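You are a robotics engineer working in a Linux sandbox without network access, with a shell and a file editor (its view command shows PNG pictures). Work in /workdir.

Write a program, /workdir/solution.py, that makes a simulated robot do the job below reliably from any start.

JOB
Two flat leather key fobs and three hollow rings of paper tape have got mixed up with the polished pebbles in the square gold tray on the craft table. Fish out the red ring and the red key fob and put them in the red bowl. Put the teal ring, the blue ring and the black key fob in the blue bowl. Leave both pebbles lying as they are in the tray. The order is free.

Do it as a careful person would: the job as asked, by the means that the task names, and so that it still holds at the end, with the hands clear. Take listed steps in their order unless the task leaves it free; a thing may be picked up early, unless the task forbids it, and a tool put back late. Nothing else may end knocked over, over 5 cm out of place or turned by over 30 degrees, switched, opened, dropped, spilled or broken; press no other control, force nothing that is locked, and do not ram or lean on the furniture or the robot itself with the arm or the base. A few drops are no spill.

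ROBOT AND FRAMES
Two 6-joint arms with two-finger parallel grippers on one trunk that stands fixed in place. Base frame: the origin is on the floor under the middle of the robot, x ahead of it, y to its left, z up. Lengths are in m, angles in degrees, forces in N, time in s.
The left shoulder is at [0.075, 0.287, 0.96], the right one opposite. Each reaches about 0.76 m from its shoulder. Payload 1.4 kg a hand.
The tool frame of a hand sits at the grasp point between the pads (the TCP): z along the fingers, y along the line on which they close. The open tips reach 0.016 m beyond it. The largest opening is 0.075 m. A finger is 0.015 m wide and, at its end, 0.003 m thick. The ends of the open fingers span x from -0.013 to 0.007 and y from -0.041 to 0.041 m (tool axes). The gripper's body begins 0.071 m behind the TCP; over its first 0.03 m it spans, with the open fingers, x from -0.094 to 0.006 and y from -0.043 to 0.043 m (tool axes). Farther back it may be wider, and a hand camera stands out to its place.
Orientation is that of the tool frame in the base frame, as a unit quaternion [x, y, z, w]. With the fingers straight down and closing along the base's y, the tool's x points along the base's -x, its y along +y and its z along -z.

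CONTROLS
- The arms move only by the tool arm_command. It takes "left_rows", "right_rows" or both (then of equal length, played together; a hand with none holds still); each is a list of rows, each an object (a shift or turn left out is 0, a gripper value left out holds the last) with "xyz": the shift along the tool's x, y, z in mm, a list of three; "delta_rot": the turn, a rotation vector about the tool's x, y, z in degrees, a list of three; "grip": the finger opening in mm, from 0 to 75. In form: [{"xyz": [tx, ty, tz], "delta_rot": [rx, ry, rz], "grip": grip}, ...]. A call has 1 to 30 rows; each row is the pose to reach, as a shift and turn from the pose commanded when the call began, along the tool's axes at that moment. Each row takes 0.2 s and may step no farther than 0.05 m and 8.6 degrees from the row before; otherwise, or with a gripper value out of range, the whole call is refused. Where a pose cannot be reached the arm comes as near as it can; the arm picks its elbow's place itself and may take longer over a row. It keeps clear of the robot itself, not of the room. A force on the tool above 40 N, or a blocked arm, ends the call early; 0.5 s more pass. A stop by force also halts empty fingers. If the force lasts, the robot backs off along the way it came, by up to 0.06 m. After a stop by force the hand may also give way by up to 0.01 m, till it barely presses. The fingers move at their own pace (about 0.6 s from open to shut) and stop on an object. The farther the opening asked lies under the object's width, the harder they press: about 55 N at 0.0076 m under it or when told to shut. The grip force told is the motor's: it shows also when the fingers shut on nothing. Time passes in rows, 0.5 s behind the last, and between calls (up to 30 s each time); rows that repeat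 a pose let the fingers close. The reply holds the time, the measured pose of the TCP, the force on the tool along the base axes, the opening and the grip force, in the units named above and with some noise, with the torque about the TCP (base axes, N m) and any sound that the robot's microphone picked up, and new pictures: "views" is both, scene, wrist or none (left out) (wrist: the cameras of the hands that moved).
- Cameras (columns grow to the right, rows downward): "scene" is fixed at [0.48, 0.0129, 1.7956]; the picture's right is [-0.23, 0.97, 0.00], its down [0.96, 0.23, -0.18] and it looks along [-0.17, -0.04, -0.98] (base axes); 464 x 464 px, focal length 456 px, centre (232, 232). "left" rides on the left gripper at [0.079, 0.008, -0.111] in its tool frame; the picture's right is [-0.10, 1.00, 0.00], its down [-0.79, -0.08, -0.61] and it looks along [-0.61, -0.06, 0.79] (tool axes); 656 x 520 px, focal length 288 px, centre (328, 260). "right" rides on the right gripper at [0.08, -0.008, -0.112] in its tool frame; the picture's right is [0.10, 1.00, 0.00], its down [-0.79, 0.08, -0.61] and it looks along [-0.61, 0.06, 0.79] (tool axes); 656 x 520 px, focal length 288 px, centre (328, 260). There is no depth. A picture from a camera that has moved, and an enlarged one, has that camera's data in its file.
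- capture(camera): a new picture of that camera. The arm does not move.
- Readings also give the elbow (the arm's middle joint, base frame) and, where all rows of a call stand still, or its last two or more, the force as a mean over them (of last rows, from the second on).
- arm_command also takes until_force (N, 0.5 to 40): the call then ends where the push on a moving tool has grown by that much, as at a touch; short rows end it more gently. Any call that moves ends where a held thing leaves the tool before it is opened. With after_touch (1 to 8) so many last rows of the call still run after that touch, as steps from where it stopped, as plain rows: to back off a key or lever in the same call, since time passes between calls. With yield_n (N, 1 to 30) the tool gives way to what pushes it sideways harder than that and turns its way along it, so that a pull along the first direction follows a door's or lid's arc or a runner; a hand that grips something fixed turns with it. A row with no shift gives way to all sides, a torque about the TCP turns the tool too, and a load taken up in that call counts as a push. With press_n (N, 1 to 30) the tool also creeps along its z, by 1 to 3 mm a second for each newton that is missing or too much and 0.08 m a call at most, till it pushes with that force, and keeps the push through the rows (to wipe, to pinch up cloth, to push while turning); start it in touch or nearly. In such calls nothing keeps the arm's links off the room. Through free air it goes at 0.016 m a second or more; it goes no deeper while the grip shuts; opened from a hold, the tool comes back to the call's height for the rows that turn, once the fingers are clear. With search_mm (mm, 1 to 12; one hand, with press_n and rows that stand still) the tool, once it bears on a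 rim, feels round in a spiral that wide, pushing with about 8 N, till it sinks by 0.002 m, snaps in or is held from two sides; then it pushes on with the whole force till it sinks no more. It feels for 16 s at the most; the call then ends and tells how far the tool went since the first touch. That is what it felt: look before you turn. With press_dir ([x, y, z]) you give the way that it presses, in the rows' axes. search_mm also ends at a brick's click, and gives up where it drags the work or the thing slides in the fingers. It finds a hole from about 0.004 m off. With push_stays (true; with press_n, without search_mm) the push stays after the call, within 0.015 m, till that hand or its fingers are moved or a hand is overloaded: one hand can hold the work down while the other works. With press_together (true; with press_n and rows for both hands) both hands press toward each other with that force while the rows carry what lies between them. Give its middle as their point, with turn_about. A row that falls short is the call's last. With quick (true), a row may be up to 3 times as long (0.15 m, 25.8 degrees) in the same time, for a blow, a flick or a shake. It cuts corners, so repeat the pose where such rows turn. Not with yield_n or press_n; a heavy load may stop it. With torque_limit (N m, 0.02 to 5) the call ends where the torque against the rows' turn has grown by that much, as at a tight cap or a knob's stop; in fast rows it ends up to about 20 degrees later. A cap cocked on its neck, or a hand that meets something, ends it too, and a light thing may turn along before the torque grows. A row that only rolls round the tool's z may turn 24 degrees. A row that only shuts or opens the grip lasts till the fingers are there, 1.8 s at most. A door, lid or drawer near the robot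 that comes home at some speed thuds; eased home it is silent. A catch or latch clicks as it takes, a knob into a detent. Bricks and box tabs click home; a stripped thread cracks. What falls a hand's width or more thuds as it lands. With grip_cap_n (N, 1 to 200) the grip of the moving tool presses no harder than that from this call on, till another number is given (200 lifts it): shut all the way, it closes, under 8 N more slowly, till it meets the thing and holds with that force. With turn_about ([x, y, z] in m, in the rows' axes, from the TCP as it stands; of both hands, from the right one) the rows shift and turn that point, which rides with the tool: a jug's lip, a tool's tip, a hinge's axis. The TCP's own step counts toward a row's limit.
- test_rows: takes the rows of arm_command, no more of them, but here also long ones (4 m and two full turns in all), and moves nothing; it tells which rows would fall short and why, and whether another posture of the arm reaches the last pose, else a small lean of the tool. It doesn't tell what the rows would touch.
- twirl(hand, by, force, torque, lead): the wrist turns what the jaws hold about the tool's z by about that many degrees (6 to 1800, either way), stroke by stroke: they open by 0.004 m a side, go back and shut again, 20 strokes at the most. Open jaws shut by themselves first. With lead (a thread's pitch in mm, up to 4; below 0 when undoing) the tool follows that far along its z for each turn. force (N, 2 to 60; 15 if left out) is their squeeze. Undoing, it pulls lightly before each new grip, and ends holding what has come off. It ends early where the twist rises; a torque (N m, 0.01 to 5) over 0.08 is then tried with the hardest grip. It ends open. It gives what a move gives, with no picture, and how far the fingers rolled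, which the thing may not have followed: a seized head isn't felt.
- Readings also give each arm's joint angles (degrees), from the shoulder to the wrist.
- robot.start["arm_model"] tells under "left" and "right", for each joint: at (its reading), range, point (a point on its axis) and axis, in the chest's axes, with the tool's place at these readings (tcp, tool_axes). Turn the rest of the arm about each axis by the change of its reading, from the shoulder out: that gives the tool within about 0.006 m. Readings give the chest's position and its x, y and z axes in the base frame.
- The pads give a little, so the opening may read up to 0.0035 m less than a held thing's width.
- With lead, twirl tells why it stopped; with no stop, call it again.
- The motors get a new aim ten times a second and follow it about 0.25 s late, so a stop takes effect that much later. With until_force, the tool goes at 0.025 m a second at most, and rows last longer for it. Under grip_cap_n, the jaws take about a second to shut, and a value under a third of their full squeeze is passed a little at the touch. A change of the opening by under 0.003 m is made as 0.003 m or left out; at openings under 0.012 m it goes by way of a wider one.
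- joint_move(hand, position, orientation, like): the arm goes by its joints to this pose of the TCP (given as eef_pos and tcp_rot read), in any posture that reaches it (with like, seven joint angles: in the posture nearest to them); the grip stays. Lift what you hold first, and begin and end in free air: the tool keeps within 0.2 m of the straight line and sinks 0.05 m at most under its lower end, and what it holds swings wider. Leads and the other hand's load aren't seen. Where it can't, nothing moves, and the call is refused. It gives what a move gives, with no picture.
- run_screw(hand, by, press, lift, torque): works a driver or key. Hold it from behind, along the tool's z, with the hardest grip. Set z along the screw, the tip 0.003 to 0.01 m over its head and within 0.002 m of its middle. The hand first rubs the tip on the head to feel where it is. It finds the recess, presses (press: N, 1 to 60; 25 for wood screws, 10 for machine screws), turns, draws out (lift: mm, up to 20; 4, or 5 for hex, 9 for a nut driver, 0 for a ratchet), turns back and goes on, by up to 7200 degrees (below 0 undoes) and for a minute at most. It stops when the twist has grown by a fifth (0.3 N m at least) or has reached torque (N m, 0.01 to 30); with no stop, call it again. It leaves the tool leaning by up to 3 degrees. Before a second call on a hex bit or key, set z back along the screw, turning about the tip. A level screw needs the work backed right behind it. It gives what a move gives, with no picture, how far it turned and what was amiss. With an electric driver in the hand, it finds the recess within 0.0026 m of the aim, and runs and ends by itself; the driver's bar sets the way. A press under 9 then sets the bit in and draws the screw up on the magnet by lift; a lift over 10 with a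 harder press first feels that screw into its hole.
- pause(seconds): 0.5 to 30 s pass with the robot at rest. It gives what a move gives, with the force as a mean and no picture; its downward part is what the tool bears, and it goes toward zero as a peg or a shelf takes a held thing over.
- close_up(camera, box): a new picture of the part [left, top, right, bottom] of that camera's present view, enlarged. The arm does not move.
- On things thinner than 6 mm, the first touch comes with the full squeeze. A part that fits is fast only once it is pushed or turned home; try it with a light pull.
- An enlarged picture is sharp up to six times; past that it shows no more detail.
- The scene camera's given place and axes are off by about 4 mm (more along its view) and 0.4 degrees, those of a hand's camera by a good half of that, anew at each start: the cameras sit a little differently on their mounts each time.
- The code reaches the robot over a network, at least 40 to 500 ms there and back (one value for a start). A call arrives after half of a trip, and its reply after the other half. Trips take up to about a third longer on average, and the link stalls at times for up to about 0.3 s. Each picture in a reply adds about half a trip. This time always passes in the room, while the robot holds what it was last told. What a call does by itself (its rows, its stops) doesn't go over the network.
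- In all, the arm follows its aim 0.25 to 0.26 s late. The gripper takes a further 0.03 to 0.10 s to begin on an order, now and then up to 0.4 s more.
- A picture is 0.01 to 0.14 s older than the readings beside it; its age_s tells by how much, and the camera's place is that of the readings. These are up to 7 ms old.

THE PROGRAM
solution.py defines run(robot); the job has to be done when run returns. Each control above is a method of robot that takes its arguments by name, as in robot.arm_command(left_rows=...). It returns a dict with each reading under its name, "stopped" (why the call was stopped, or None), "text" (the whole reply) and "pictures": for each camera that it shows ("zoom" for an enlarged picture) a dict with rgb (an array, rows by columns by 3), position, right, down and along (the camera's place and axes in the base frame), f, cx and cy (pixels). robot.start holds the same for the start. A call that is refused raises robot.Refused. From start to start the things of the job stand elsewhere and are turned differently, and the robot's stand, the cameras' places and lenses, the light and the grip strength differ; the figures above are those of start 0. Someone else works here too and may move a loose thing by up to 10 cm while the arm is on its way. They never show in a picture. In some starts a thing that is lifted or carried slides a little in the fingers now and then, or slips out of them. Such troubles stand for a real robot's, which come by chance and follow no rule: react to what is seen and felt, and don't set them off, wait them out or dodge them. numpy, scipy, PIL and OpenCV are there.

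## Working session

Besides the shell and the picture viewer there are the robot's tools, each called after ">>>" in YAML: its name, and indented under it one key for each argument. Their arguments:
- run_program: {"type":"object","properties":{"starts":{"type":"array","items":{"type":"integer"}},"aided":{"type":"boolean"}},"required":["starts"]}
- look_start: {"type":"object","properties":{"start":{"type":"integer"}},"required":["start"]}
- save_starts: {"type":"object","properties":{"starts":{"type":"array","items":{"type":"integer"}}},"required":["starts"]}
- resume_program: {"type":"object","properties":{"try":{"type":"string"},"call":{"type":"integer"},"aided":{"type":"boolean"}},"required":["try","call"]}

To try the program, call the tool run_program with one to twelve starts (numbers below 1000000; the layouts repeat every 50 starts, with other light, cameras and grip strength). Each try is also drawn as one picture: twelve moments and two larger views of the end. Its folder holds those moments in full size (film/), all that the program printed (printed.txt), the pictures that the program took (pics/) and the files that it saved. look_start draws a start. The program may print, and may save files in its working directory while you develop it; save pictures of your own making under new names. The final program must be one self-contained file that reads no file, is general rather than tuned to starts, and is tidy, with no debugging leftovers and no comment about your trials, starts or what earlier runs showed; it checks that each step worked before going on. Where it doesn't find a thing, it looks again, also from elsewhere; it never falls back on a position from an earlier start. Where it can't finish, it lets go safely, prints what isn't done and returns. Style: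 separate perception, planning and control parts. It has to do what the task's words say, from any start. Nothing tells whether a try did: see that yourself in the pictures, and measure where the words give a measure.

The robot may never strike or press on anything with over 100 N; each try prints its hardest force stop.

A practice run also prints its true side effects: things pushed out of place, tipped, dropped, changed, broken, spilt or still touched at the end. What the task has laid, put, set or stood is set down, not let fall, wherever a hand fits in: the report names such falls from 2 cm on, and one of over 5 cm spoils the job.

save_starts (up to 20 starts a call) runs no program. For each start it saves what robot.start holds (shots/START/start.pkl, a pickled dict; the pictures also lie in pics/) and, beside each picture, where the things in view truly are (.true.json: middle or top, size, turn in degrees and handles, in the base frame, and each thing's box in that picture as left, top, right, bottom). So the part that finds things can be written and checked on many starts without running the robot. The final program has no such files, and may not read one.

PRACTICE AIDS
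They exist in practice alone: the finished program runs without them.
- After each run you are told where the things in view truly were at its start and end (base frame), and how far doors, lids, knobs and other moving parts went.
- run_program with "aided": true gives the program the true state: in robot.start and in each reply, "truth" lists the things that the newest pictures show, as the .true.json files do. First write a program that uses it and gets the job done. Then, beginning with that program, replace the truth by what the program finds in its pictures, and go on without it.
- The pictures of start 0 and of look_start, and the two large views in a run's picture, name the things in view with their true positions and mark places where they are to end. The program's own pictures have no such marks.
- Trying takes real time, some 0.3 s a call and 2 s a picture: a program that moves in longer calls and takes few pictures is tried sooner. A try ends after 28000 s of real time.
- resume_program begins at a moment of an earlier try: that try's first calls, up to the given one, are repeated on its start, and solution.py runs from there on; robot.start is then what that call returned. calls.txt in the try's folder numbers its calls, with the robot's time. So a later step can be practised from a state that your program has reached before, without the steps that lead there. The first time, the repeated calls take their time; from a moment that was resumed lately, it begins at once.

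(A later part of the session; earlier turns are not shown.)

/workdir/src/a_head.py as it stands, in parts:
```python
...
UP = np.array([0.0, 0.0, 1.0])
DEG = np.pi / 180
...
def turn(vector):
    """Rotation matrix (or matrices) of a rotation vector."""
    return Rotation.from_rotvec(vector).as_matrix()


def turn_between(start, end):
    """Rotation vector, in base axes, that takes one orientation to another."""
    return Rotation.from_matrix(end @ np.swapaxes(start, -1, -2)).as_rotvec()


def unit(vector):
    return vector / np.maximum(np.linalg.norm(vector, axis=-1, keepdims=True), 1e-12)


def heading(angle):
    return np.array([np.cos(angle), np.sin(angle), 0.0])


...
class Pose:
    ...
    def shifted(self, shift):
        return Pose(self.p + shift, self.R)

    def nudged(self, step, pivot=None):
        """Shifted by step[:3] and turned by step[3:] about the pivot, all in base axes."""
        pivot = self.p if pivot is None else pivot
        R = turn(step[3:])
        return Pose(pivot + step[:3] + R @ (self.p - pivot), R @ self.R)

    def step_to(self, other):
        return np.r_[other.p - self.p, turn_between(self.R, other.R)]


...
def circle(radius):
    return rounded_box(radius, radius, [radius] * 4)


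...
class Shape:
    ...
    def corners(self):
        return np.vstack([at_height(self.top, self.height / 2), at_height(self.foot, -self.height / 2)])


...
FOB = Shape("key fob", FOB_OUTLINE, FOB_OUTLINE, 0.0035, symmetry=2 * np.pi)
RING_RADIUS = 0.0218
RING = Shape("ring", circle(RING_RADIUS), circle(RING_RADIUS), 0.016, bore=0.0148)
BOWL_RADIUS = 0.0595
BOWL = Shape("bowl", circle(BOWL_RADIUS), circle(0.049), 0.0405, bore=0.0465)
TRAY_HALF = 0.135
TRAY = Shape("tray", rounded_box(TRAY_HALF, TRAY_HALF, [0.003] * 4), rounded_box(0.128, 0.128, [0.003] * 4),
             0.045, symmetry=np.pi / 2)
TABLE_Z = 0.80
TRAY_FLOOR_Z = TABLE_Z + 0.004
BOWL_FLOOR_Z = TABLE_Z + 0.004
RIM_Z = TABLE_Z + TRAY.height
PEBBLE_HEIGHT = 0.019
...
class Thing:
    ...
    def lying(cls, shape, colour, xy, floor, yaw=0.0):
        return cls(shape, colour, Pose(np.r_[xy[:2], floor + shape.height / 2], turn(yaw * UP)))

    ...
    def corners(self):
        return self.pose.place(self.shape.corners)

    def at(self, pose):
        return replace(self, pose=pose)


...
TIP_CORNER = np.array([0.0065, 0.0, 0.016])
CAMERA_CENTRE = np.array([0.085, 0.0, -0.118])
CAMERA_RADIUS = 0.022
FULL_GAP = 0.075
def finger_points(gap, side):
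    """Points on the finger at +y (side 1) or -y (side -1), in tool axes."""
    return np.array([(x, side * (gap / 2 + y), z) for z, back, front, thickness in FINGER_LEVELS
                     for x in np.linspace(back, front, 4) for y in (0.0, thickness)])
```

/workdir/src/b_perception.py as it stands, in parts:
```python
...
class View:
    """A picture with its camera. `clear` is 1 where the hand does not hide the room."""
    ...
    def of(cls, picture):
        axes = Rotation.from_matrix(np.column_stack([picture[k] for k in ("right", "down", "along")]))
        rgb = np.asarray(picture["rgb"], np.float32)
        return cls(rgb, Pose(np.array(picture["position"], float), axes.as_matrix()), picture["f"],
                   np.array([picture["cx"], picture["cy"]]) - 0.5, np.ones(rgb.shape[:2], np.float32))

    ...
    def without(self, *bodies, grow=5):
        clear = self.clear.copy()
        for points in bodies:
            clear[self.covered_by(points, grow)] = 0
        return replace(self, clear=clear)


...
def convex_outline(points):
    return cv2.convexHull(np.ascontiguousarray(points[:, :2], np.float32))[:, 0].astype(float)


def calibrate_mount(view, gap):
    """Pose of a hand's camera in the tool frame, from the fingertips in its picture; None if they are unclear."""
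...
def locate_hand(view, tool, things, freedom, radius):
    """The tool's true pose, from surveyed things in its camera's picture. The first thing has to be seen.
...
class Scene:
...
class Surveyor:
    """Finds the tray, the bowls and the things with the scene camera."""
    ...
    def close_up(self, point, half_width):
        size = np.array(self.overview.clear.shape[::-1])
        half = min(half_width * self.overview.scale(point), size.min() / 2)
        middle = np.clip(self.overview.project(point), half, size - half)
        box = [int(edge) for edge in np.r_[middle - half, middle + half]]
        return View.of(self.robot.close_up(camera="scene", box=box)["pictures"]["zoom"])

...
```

```bash
cd /workdir; cat > src/c_planning.py <<'EOF'

# ======================================================================================
# Planning
# ======================================================================================

CARRY_Z = RIM_Z + 0.014   # lowest point of the hand and its load above the rims
LOOK_Z = RIM_Z + 0.025    # fingertips for the first look at a thing
SPARE_GAP = 0.018         # how much wider than a thing the fingers come down
RING_SEAT = 0.0238        # two rings lie this far to each side of a bowl's middle


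class Kinematics:
    """Joint model of one arm, for many poses at a time."""

    def __init__(self, start, side):
        model = start["arm_model"][side]
        chest = Pose(np.array(start["chest position"]), np.array(start["chest axes"]).T)
        self.joints = [k for k, axis in enumerate(model["axis"]) if any(axis)]
        self.home = np.radians(model["at"])[self.joints]
        self.limits = np.radians(model["range"])[self.joints]
        self.points = chest.place(np.array(model["point"])[self.joints])
        self.axes = unit(np.array(model["axis"])[self.joints] @ chest.R.T)
        self.tool = chest @ Pose(np.array(model["tcp"]), Rotation.from_matrix(np.array(model["tool_axes"]).T).as_matrix())

    def azimuth(self, point):
        """Direction in which the point lies from the arm's first joint."""
        offset = point - self.points[0]
        return np.arctan2(offset[..., 1], offset[..., 0])

    def forward(self, angles):
        """Tool positions, orientations and Jacobians for rows of joint angles."""
        R, shift = np.tile(np.eye(3), (len(angles), 1, 1)), np.zeros((len(angles), 3))
        axes, points = [], []
        for axis, point, change in zip(self.axes, self.points, (angles - self.home).T):
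            axes.append(R @ axis)
            points.append(R @ point + shift)
            R = R @ turn(np.outer(change, axis))
            shift = points[-1] - R @ point
        position, axes, points = R @ self.tool.p + shift, np.stack(axes, 2), np.stack(points, 2)
        linear = np.cross(axes, position[:, :, None] - points, axis=1)
        return position, R @ self.tool.R, np.concatenate([linear, axes], 1)

    def inverse(self, poses):
        """Elbow-up joint angles for the poses, and how far each stays from the ends of its joints (< 0: out of reach)."""
        position, R = np.array([pose.p for pose in poses]), np.array([pose.R for pose in poses])
        angles = np.tile(np.radians([0.0, 45, 70, 60, 90, 0]), (len(poses), 1))
        angles[:, 0] = self.azimuth(position) * self.axes[0, 2]
        roll = self.forward(angles)[1].transpose(0, 2, 1) @ R
        angles[:, 5] = (np.arctan2(roll[:, 1, 0] - roll[:, 0, 1], roll[:, 0, 0] + roll[:, 1, 1])
                        * np.sign(self.axes[5] @ self.tool.R[:, 2]))
        weights = np.array([1, 1, 1, 0.2, 0.2, 0.2])
        for _ in range(20):
            reached, reached_R, jacobian = self.forward(angles)
            miss = np.c_[position - reached, turn_between(reached_R, R)] * weights
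            jacobian = jacobian * weights[:, None]
            across = jacobian.transpose(0, 2, 1)
            change = np.linalg.solve(across @ jacobian + 1e-4 * np.eye(6), across @ miss[:, :, None])
            angles += np.clip(change[:, :, 0], -0.4, 0.4)
            angles[:, 2] = np.maximum(angles[:, 2], 20 * DEG)
        room = np.minimum(angles - self.limits[:, 0], self.limits[:, 1] - angles).min(1)
        room = np.minimum(room, (angles[:, 2] - 24 * DEG) / 3)
        return angles, np.where(np.linalg.norm(miss, axis=1) < 1e-3, room, -1.0)

    def swing(self, start, end, count=40):
        """Poses from start to end along a straight line in joint space, with the height changing evenly."""
        (first, last), _ = self.inverse([start, end])
        shares = np.linspace(0, 1, count + 1)[1:-1]
        positions, orientations, _ = self.forward(first + shares[:, None] * (last - first))
        positions[:, 2] = start.p[2] + shares * (end.p[2] - start.p[2])
        return [Pose(p, R) for p, R in zip(positions, orientations)] + [end]


def tool_axes(closing, lean):
    """Fingers down and closing along the given line, their tips swung forward about that line by the lean."""
    down = unit(closing * closing[2] - UP)
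    return np.column_stack([np.cross(closing, down), closing, down]) @ turn([0, -lean, 0])


def lean_of(pose):
    return np.arctan2(-pose.R[2, 0], -pose.R[2, 2])


def tip_height(tool, gap):
    """Height of the lowest point of the fingers."""
    return min(tool.place(finger_points(gap, side)[:8])[:, 2].min() for side in (1, -1))


def raised(tool, gap, height, load=None):
    """The tool pose moved up or down so that the lowest point of fingers and load is at this height."""
    lowest = tip_height(tool, gap)
    if load is not None:
        lowest = min(lowest, tool.place(load.corners)[:, 2].min())
    return tool.shifted((height - lowest) * UP)


def obstacles(scene, ignore=()):
    """Upright convex bodies that the hand has to avoid: (outline, height of the top)."""
    bodies = [(outline, TRAY_FLOOR_Z + PEBBLE_HEIGHT) for outline in scene.pebbles]
    wall = np.array([(TRAY_HALF - 0.009, -TRAY_HALF, 0), (TRAY_HALF, -TRAY_HALF, 0), (TRAY_HALF, TRAY_HALF, 0),
                     (TRAY_HALF - 0.009, TRAY_HALF, 0)])
    bodies += [(convex_outline(scene.tray.pose.place(wall @ turn(k * np.pi / 2 * UP))), RIM_Z) for k in range(4)]
    for thing in [*scene.bowls.values(), *scene.items.values()]:
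        if thing.name not in ignore:
            bodies.append((convex_outline(thing.corners[::3]), thing.corners[:, 2].max()))
    return bodies


def distance(points, bodies):
    """Distance of each point from the nearest body; negative inside."""
    nearest = np.full(len(points), np.inf)
    for outline, top in bodies:
        sides = np.roll(outline, -1, 0) - outline
        normals = unit(np.c_[sides[:, 1], -sides[:, 0]])
        beside = (points[:, :2] @ normals.T - (outline * normals).sum(1)).max(1)
        above = points[:, 2] - top
        nearest = np.minimum(nearest, np.where((beside > 0) & (above > 0), np.hypot(beside, above),
                                               np.maximum(beside, above)))
    return nearest


def clearance(tool, gap, bodies, bowl=None):
    """Least room between the hand and the bodies, and the wall of the bowl that it reaches into."""
    fingers = tool.place(np.vstack([finger_points(gap, 1), finger_points(gap, -1)]))
    camera = tool.place(CAMERA_CENTRE[None])
    room = min(distance(fingers, bodies).min(), distance(camera, bodies)[0] - CAMERA_RADIUS - 0.004,
               camera[0, 2] - CAMERA_RADIUS - RIM_Z + 0.01)
    if bowl is not None:
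        rim = TABLE_Z + BOWL.height
        wall = np.interp(fingers[:, 2], (BOWL_FLOOR_Z, rim), (BOWL.bore, BOWL_RADIUS - 0.003))
        inward = wall - np.linalg.norm(fingers[:, :2] - bowl.pose.p[:2], axis=1)
        above = np.maximum(fingers[:, 2] - rim, 0)
        room = min(room, np.where(above > 0, np.hypot(np.maximum(inward, 0), above), inward).min())
    return room


def crowding(room):
    """Cost of having so little room."""
    return (max(0.0, 0.010 - room) / 0.003) ** 2


@dataclass
class Grasp:
    tool: Pose
    width: float
    gap: float
    cost: float


def grasp_pose(item, closing, lean, floor):
    """Tool pose with the fingertips astride the item's middle: on the floor for a fob, just off it for a ring."""
    R = tool_axes(closing, lean)
    forward = unit(np.cross(closing, UP))
    corner = np.r_[item.pose.p[:2], floor + (0.0035 if item.shape is RING else 0.0)] - 0.005 * forward
    return Pose(corner - R @ TIP_CORNER, R)


def grasp_options(item, floor, bodies):
    if item.shape is RING:
        lines = [(heading(yaw), 2 * RING_RADIUS, 0.0) for yaw in np.arange(0, 360, 10) * DEG]
        best_lean = 15 * DEG
    else:
        lines = [(sign * item.pose.R[:, axis], width, cost)
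                 for axis, width, cost in ((1, 0.040, 0.0), (0, 0.060, 3.0)) for sign in (1, -1)]
        best_lean = 5 * DEG
    for closing, width, line_cost in lines:
        for lean in np.arange(0, 43, 3) * DEG:
            tool = grasp_pose(item, closing, lean, floor)
            for spare in (SPARE_GAP, 0.6 * SPARE_GAP):
                gap = min(width + spare, FULL_GAP)
                room = clearance(tool, gap, bodies)
                if room > 0:
                    cost = line_cost + crowding(room) + abs(lean - best_lean) / (10 * DEG) + 1.5 * (spare < SPARE_GAP)
                    yield Grasp(tool, width, gap, cost)


def strain(arm, low, high):
    """Cost of each pair of poses for the arm's joints; infinite where one is out of reach."""
    angles, room = arm.kinematics.inverse([arm.as_read(pose) for pose in low + high])
    room = np.minimum(room[:len(low)], room[len(low):])
    cost = (np.maximum(0, 6 * DEG - room) / (3 * DEG)) ** 2 + (angles[:len(low), 5] / (90 * DEG)) ** 2
    return np.where(room > 1 * DEG, cost, np.inf)


def plan_release(arm, load, gap, bowl, seats, bodies):
    """Tool pose that sets the load (a thing in the tool frame) level on one of the seats: (cost, pose) or None."""
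    up_in_tool = load.pose.R[:, 2]
    level_lean = np.arctan2(-up_in_tool[0] * np.sign(-up_in_tool[2]), abs(up_in_tool[2]))
    options = []
    for seat, seat_cost in seats:
        for yaw in np.arange(0, 360, 10) * DEG:
            for extra in np.array([0, 6, -6, 12, 20]) * DEG:
                R = tool_axes(heading(yaw), level_lean + extra)
                tool = raised(Pose(seat - R @ load.pose.p, R), gap, seat[2], load)
                options.append((seat_cost + (extra / (4 * DEG)) ** 2, tool))
    tools = [tool for _, tool in options]
    costs = np.array([cost for cost, _ in options]) + strain(arm, tools, [raised(t, gap, CARRY_Z, load) for t in tools])
    best = None
    for k in np.argsort(costs):
        if not costs[k] < (best[0] if best else np.inf):
            break
        room = clearance(tools[k], gap, bodies, bowl)
        if room > -0.002 and (best is None or costs[k] + crowding(room) < best[0]):
            best = (costs[k] + crowding(room), tools[k])
    return best


def plan_grasp(arm, item, floor, bodies, can_deliver, extra_cost):
    """The cheapest grasp that is in reach and free, and with which the item can be set down."""
    options = list(grasp_options(item, floor, bodies))
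    if not options:
        return None
    costs = strain(arm, [o.tool for o in options], [raised(o.tool, o.gap, LOOK_Z) for o in options])
    costs += [option.cost + extra_cost(option) for option in options]
    tried = set()
    for k in np.argsort(costs):
        lean = round(lean_of(options[k].tool) / DEG)
        if np.isfinite(costs[k]) and lean not in tried:
            tried.add(lean)
            if can_deliver(options[k]):
                return options[k]
    return None

EOF
cat > src/d_control.py <<'EOF'

# ======================================================================================
# Control
# ======================================================================================

GRIP_FORCE = 8.0
UNCALIBRATED = np.array([0.02] * 3 + [4 * DEG] * 3)
CALIBRATED = np.array([0.02] * 3 + [1.2 * DEG] * 3)


class Setback(Exception):
    """A step did not work; the table has to be surveyed again."""


class Arm:
    """One arm. Poses are true ones in the surveyed room, unless they are called read or commanded."""

    def __init__(self, robot, side):
        self.robot, self.side = robot, side
        self.kinematics = Kinematics(robot.start, side)
        self.reply = robot.start
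        self.commanded = self.read
        self.lead = np.zeros(6)          # how far the command has to lie beyond the pose that is wanted
        self.offset = np.zeros(3)        # true less read position
        self.skew = np.zeros(3)          # true less read orientation; it swings round with the arm
        self.freedom = UNCALIBRATED
        self.mount = None

    # ---- readings

    @property
    def read(self):
        return Pose(np.array(self.reply[f"{self.side}_eef_pos"]),
                    Rotation.from_quat(self.reply[f"{self.side}_tcp_rot"]).as_matrix())

    @property
    def gap(self):
        return self.reply[f"{self.side}_finger_gap"]

    @property
    def pose(self):
        read = self.read
        return read.nudged(self.error_at(read.p))

    def error_at(self, point):
        return np.r_[self.offset, turn(self.kinematics.azimuth(point) * UP) @ self.skew]

    def as_read(self, pose):
        return pose.nudged(-self.error_at(pose.p))

    def correct(self, true_pose):
        error = self.read.step_to(true_pose)
        self.offset = error[:3]
        self.skew = error[3:] @ turn(self.kinematics.azimuth(true_pose.p) * UP)
        self.freedom = CALIBRATED
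        print(f"    error {(error[:3] * 1e3).round(1)} {(error[3:] / DEG).round(2)}")

    def look(self):
        """A picture of the hand's camera at rest, placed in the room, with the hand masked out."""
        self.call([self.commanded], views="wrist")
        view = View.of(self.reply["pictures"][self.side])
        view = view.at(self.read.inverse() @ view.pose)
        if self.mount is None and self.gap > 0.045:
            self.mount = calibrate_mount(view, self.gap)
            print("    mount", None if self.mount is None else ((self.mount.p - view.pose.p) * 1e3).round(1))
        view = view.at(self.mount or view.pose)
        palm = np.vstack([finger_points(FULL_GAP, side)[-8:] for side in (1, -1)])
        view = view.without(finger_points(self.gap, 1), finger_points(self.gap, -1), np.vstack([palm, palm - 0.04 * UP]))
        return view.at(self.pose @ view.pose)

    # ---- moving

    def call(self, poses, gap=None, views="none", **options):
        back = self.commanded.inverse()
        rows = []
        for pose in poses:
            relative = back @ pose
            rows.append({"xyz": (1000 * relative.p).tolist(),
                         "delta_rot": Rotation.from_matrix(relative.R).as_rotvec(degrees=True).tolist()})
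            if gap is not None:
                rows[-1]["grip"] = 1000 * float(np.clip(gap, 0, FULL_GAP))
        self.reply = self.robot.arm_command(**{f"{self.side}_rows": rows}, views=views, **options)
        self.commanded = poses[-1]
        if self.reply["stopped"] or f"{self.side} hand out of reach" in self.reply["text"]:
            self.commanded, self.lead = self.read, np.zeros(6)
            print("    stop:", self.reply["stopped"] or "out of reach")
        if self.reply["stopped"]:
            raise Setback(self.reply["stopped"])

    def follow(self, path, pace, gap=None):
        """Command poses along the path, in rows of at most `pace` metres and 7 degrees."""
        path = [self.commanded, *path]
        steps = [a.step_to(b) for a, b in zip(path, path[1:])]
        marks = np.cumsum([0] + [max(np.linalg.norm(s[:3]) / pace, np.linalg.norm(s[3:]) / (7 * DEG), 1e-6) for s in steps])
        poses = []
        for mark in np.linspace(0, marks[-1], int(np.ceil(marks[-1])) + 1)[1:]:
            k = min(np.searchsorted(marks, mark) - 1, len(steps) - 1)
            poses.append(path[k].nudged(steps[k] * (mark - marks[k]) / (marks[k + 1] - marks[k])))
        poses.append(poses[-1])
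        for first in range(0, len(poses), 30):
            self.call(poses[first:first + 30], gap, until_force=None) if False else self.call(poses[first:first + 30], gap)

    def glide(self, pose, pace=0.015, gap=None):
        self.follow([self.as_read(pose).nudged(self.lead)], pace, gap)

    def swing(self, pose, pace=0.03, gap=None):
        self.follow(self.kinematics.swing(self.commanded, self.as_read(pose).nudged(self.lead)), pace, gap)

    def learn_lead(self, pose):
        """Take up the friction and sag that keep the tool off the pose. Gives the miss."""
        miss = self.pose.step_to(pose)
        limit = np.array([0.025] * 3 + [4 * DEG] * 3)
        self.lead = np.clip(self.lead + miss, -limit, limit)
        return miss

    def settle(self, pose, tolerance, tries=4):
        """Correct the command until the tool stands at the pose."""
        for _ in range(tries):
            miss = self.pose.step_to(pose)
            print(f"      miss {(miss[:3] * 1e3).round(1)} {(miss[3:] / DEG).round(2)} lead {(self.lead[:3] * 1e3).round(1)}")
            if np.linalg.norm(miss[:3]) < tolerance and np.linalg.norm(miss[3:]) < tolerance * 6:
                return
            self.learn_lead(pose)
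            self.glide(pose)

    def grip(self, gap):
        self.call([self.commanded], gap, grip_cap_n=GRIP_FORCE)
        self.call([self.commanded] * 2, gap)

    def holds(self, width):
        return abs(self.gap - width) < 0.006 and self.reply[f"{self.side}_gripper_force"] > 0.3 * GRIP_FORCE

    def rise(self, height, load=None):
        """Straight up till fingers and load are at this height."""
        goal = raised(self.pose, self.gap, height, load)
        if goal.p[2] > self.pose.p[2]:
            self.glide(goal)
            self.settle(goal, 0.004, tries=2)

    def park(self):
        """Up and out to the side, clear of the table and of the scene camera's view of it."""
        self.rise(LOOK_Z)
        outward = np.sign(self.kinematics.points[0, 1]) * 50 * DEG
        place = np.r_[(self.kinematics.points[0] + 0.26 * heading(outward))[:2], 0.99]
        self.lead = np.zeros(6)
        if np.linalg.norm(self.pose.p - place) > 0.03:
            self.swing(Pose(place, tool_axes(heading(outward + np.pi / 2), 5 * DEG)), pace=0.04)

    def touch_down(self, pose, depth):
        """Lower the tool till it rests lightly at about this pose, going at most `depth` below it."""
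        for below in np.arange(0.002, depth + 0.001, 0.002):
            self.glide(pose.shifted(-below * UP), pace=0.004)
            above = self.pose.p[2] - pose.p[2]
            print(f"      down {below * 1e3:.0f}: {(self.pose.step_to(pose)[:3] * 1e3).round(1)} {(self.pose.step_to(pose)[3:] / DEG).round(2)} F {self.reply[self.side + '_force']}")
            if above + below > 0.003 and below > 0.003:
                break
        return above


TARGETS = ((FOB, "red", "red"), (RING, "red", "red"), (FOB, "black", "blue"), (RING, "teal", "blue"),
           (RING, "blue", "blue"))


class Job:
    def __init__(self, robot):
        self.arms = {side: Arm(robot, side) for side in ("left", "right")}
        self.surveyor = Surveyor(robot)
        self.scene = None
        self.placed = {}

    def survey(self):
        for arm in self.arms.values():
            arm.park()
        self.scene = self.surveyor.survey([(shape, colour) for shape, colour, _ in TARGETS])

    def seats(self, arm, item, bowl):
        floor = BOWL_FLOOR_Z + (FOB.height if item.shape is RING else 0)
        middle = np.r_[bowl.pose.p[:2], floor]
        if item.shape is FOB or bowl.colour == "red":
            return [(middle, 0.0)]
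        if "teal ring" in self.placed:
            return [(middle - RING_SEAT * unit(self.placed["teal ring"] * (1, 1, 0)), 0.0)]
        return [(middle + RING_SEAT * heading(arm.kinematics.azimuth(middle)), 0.0)]

    def plan(self, arm, item, bowl, near=None):
        def can_deliver(grasp):
            load = item.at(grasp.tool.inverse() @ item.pose)
            plan = plan_release(arm, load, grasp.width + 0.01, bowl, self.seats(arm, item, bowl),
                                obstacles(self.scene, (item.name, bowl.name)))
            return plan is not None and plan[0] < 8

        def extra_cost(grasp):
            return 0.0 if near is None else np.linalg.norm(turn_between(near.R, grasp.tool.R)) / (20 * DEG)

        grasp = plan_grasp(arm, item, TRAY_FLOOR_Z, obstacles(self.scene, (item.name,)), can_deliver, extra_cost)
        if grasp is None:
            raise Setback(f"no way to take the {item.name}")
        print(f"    grasp lean {lean_of(grasp.tool) / DEG:.0f} closing {grasp.tool.R[:, 1].round(2)} gap {grasp.gap:.3f} cost {grasp.cost:.1f}")
        return grasp

    def sight(self, arm, item, radius):
        others = [thing for thing in self.scene.items.values() if thing.name != item.name]
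        result = locate_hand(arm.look(), arm.pose, [item, *others], arm.freedom, radius)
        if result is None:
            raise Setback(f"the {item.name} is not where it was")
        pose, fit, missing = result
        print("    support", np.round(fit.support, 2), "sight", np.round(fit.sight, 2))
        if missing:
            raise Setback(f"moved: {missing}")
        arm.correct(pose)

    def pick(self, arm, item, bowl):
        grasp = self.plan(arm, item, bowl)
        arm.swing(raised(grasp.tool, grasp.gap, LOOK_Z), gap=grasp.gap)
        self.sight(arm, item, 0.04)
        grasp = self.plan(arm, item, bowl, near=grasp.tool)
        for height, tolerance in ((RIM_Z + 0.012, 0.004), (TRAY_FLOOR_Z + 0.026, 0.003)):
            stage = raised(grasp.tool, grasp.gap, height)
            arm.glide(stage, gap=grasp.gap)
            arm.settle(stage, tolerance)
        self.sight(arm, item, 0.015)
        stage = grasp.tool.shifted(0.007 * UP)
        arm.glide(stage, pace=0.008)
        arm.settle(stage, 0.002)
        if item.shape is FOB:
            arm.touch_down(grasp.tool, 0.008)
        else:
            arm.glide(grasp.tool, pace=0.004)
            print("      at", (arm.pose.step_to(grasp.tool)[:3] * 1e3).round(1))
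        arm.grip(0.0)
        print("    gap", arm.gap, arm.reply[arm.side + "_gripper_force"], (arm.pose.step_to(grasp.tool)[:3] * 1e3).round(1))
        if not arm.holds(grasp.width):
            arm.grip(grasp.gap)
            raise Setback(f"missed the {item.name}")
        load = item.at(arm.pose.inverse() @ item.pose)
        arm.rise(CARRY_Z, load)
        print("    gap", arm.gap, arm.reply[arm.side + "_gripper_force"])
        if not arm.holds(grasp.width):
            raise Setback(f"lost the {item.name}")
        return load

    def place(self, arm, load, bowl):
        width = arm.gap
        gap = width + 0.012
        cost, tool = plan_release(arm, load, gap, bowl, self.seats(arm, load, bowl),
                                  obstacles(self.scene, (load.name, bowl.name)))
        print(f"    release cost {cost:.1f} lean {lean_of(tool) / DEG:.0f} closing {tool.R[:, 1].round(2)}")
        over = raised(tool, gap, CARRY_Z, load)
        arm.swing(over, pace=0.025)
        print("      at", (arm.pose.step_to(over)[:3] * 1e3).round(1))
        view = arm.look()
        view = view.without(arm.pose.place(load.corners), grow=8)
        result = locate_hand(view, arm.pose, [bowl], CALIBRATED, 0.04)
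        if result is None:
            raise Setback("bowl not seen")
        print("    bowl support", np.round(result[1].support, 2), np.round(result[1].sight, 2))
        arm.correct(result[0])
        for height, tolerance in ((RIM_Z + 0.004, 0.004), (BOWL_FLOOR_Z + 0.026, 0.002)):
            stage = raised(tool, gap, height, load)
            arm.glide(stage)
            arm.settle(stage, tolerance)
        arm.glide(tool.shifted(0.004 * UP), pace=0.008)
        arm.touch_down(tool, 0.004)
        self.placed[load.name] = (arm.pose @ load.pose).p - bowl.pose.p
        print("    released at", self.placed[load.name].round(4))
        arm.grip(gap)
        arm.rise(LOOK_Z)
        arm.look()

    def run(self):
        for shape, colour, bowl_colour in TARGETS:
            name = f"{colour} {shape.name}"
            for _ in range(3):
                self.survey()
                if name not in self.scene.items:
                    print("not found:", name)
                    break
                item, bowl = self.scene.items[name], self.scene.bowls[bowl_colour]
                arm = self.arms["left" if bowl.pose.p[1] > 0 else "right"]
                print(name, arm.side)
                try:
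                    self.place(arm, self.pick(arm, item, bowl), bowl)
                    break
                except Setback as setback:
                    print("SETBACK", setback)
        self.survey()
        for bowl in self.scene.bowls.values():
            self.surveyor.close_up(bowl.pose.p, 0.08)


def run(robot):
    Job(robot).run()
EOF
sed -i 's/self.call(poses\[first:first + 30\], gap, until_force=None) if False else //' src/d_control.py
cat > src/z_debug.py <<'EOF'


_run = run
def run(robot):
    import pickle, traceback
    np.set_printoptions(suppress=True, linewidth=200)
    log = [("start", {}, robot.start)]
    class Tap:
        start = robot.start
        Refused = robot.Refused
        def __getattr__(self, name):
            def call(**kw):
                r = getattr(robot, name)(**kw); log.append((name, kw, r))
                if r.get("pictures"): print("      [log", len(log) - 1, list(r["pictures"]), "]")
                return r
            return call
    try:
        _run(Tap())
    except Exception:
        print(traceback.format_exc()); print("CRASH")
    pickle.dump(log, open("log.pkl", "wb"))
EOF
cat > build.sh <<'EOF'
#!/bin/sh
cd /workdir
cat src/a_head.py src/b_perception.py src/c_planning.py src/d_control.py > core.py
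if [ "$1" = final ]; then cp core.py solution.py; else cat core.py src/z_debug.py > solution.py; fi
python3 -c "import core"
EOF
chmod +x build.sh; ./build.sh
cat > t4.py <<'EOF'
import pickle,json,time
from core import *
np.set_printoptions(suppress=True,linewidth=200,precision=3)
class R: pass
for i in (0,2,19):
    r=R(); r.start=pickle.load(open(f'shots/{i}/start.pkl','rb')); tr=json.load(open(f'shots/{i}/pics/000_scene.true.json'))['things']
    j=Job(r); s=j.scene=Scene()
    tray=[t for t in tr if 'tray' in t['name']][0]; s.tray=Thing.lying(TRAY,'gold',tray['centre'],TABLE_Z)
    for c,k in (('red',1),('blue',3)): s.bowls[c]=Thing.lying(BOWL,c,tr[k]['centre'],TABLE_Z)
    for sh,c,k in ((RING,'red',0),(RING,'teal',2),(RING,'blue',4),(FOB,'black',5),(FOB,'red',6)):
        t=Thing.lying(sh,c,tr[k]['centre'],TRAY_FLOOR_Z,np.pi/2); s.items[t.name]=t
    s.pebbles=[convex_outline(circle(.016)+t['centre'][:2]) for t in tr if 'pebble' in t['name']]
    for sh,c,b in TARGETS:
        t0=time.time(); it=s.items[f'{c} {sh.name}']; print(i,it.name)
        try: j.plan(j.arms['left' if b=='blue' else 'right'],it,s.bowls[b])
        except Setback as e: print(e)
        print('  %.1fs'%(time.time()-t0)); del s.items[it.name]
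EOF
python3 t4.py
```

```text
0 red key fob
    grasp lean 6 closing [-1.  0.  0.] gap 0.058 cost 0.1
  0.2s
0 red ring
    grasp lean 15 closing [-0.5   0.87  0.  ] gap 0.062 cost 0.0
  1.3s
0 black key fob
    grasp lean 6 closing [ 1. -0.  0.] gap 0.058 cost 0.1
  0.2s
0 teal ring
    grasp lean 15 closing [0.5  0.87 0.  ] gap 0.062 cost 0.0
  1.2s
0 blue ring
    grasp lean 15 closing [0.64 0.77 0.  ] gap 0.062 cost 0.0
  1.1s
2 red key fob
    grasp lean 6 closing [-1.  0.  0.] gap 0.058 cost 0.1
  0.3s
2 red ring
    grasp lean 24 closing [-0.5   0.87  0.  ] gap 0.062 cost 0.9
  1.4s
2 black key fob
    grasp lean 24 closing [ 1. -0.  0.] gap 0.058 cost 1.9
  0.2s
2 teal ring
    grasp lean 33 closing [0.77 0.64 0.  ] gap 0.062 cost 1.8
  1.2s
2 blue ring
    grasp lean 18 closing [0.64 0.77 0.  ] gap 0.062 cost 0.3
  1.2s
19 red key fob
    grasp lean 24 closing [-1.  0.  0.] gap 0.058 cost 1.9
  0.2s
19 red ring
    grasp lean 33 closing [-0.77  0.64  0.  ] gap 0.062 cost 1.8
  1.4s
19 black key fob
    grasp lean 6 closing [ 1. -0.  0.] gap 0.058 cost 0.1
  0.2s
19 teal ring
    grasp lean 24 closing [0.5  0.87 0.  ] gap 0.062 cost 0.9
  1.2s
19 blue ring
    grasp lean 15 closing [0.5  0.87 0.  ] gap 0.062 cost 0.0
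  1.1s
```

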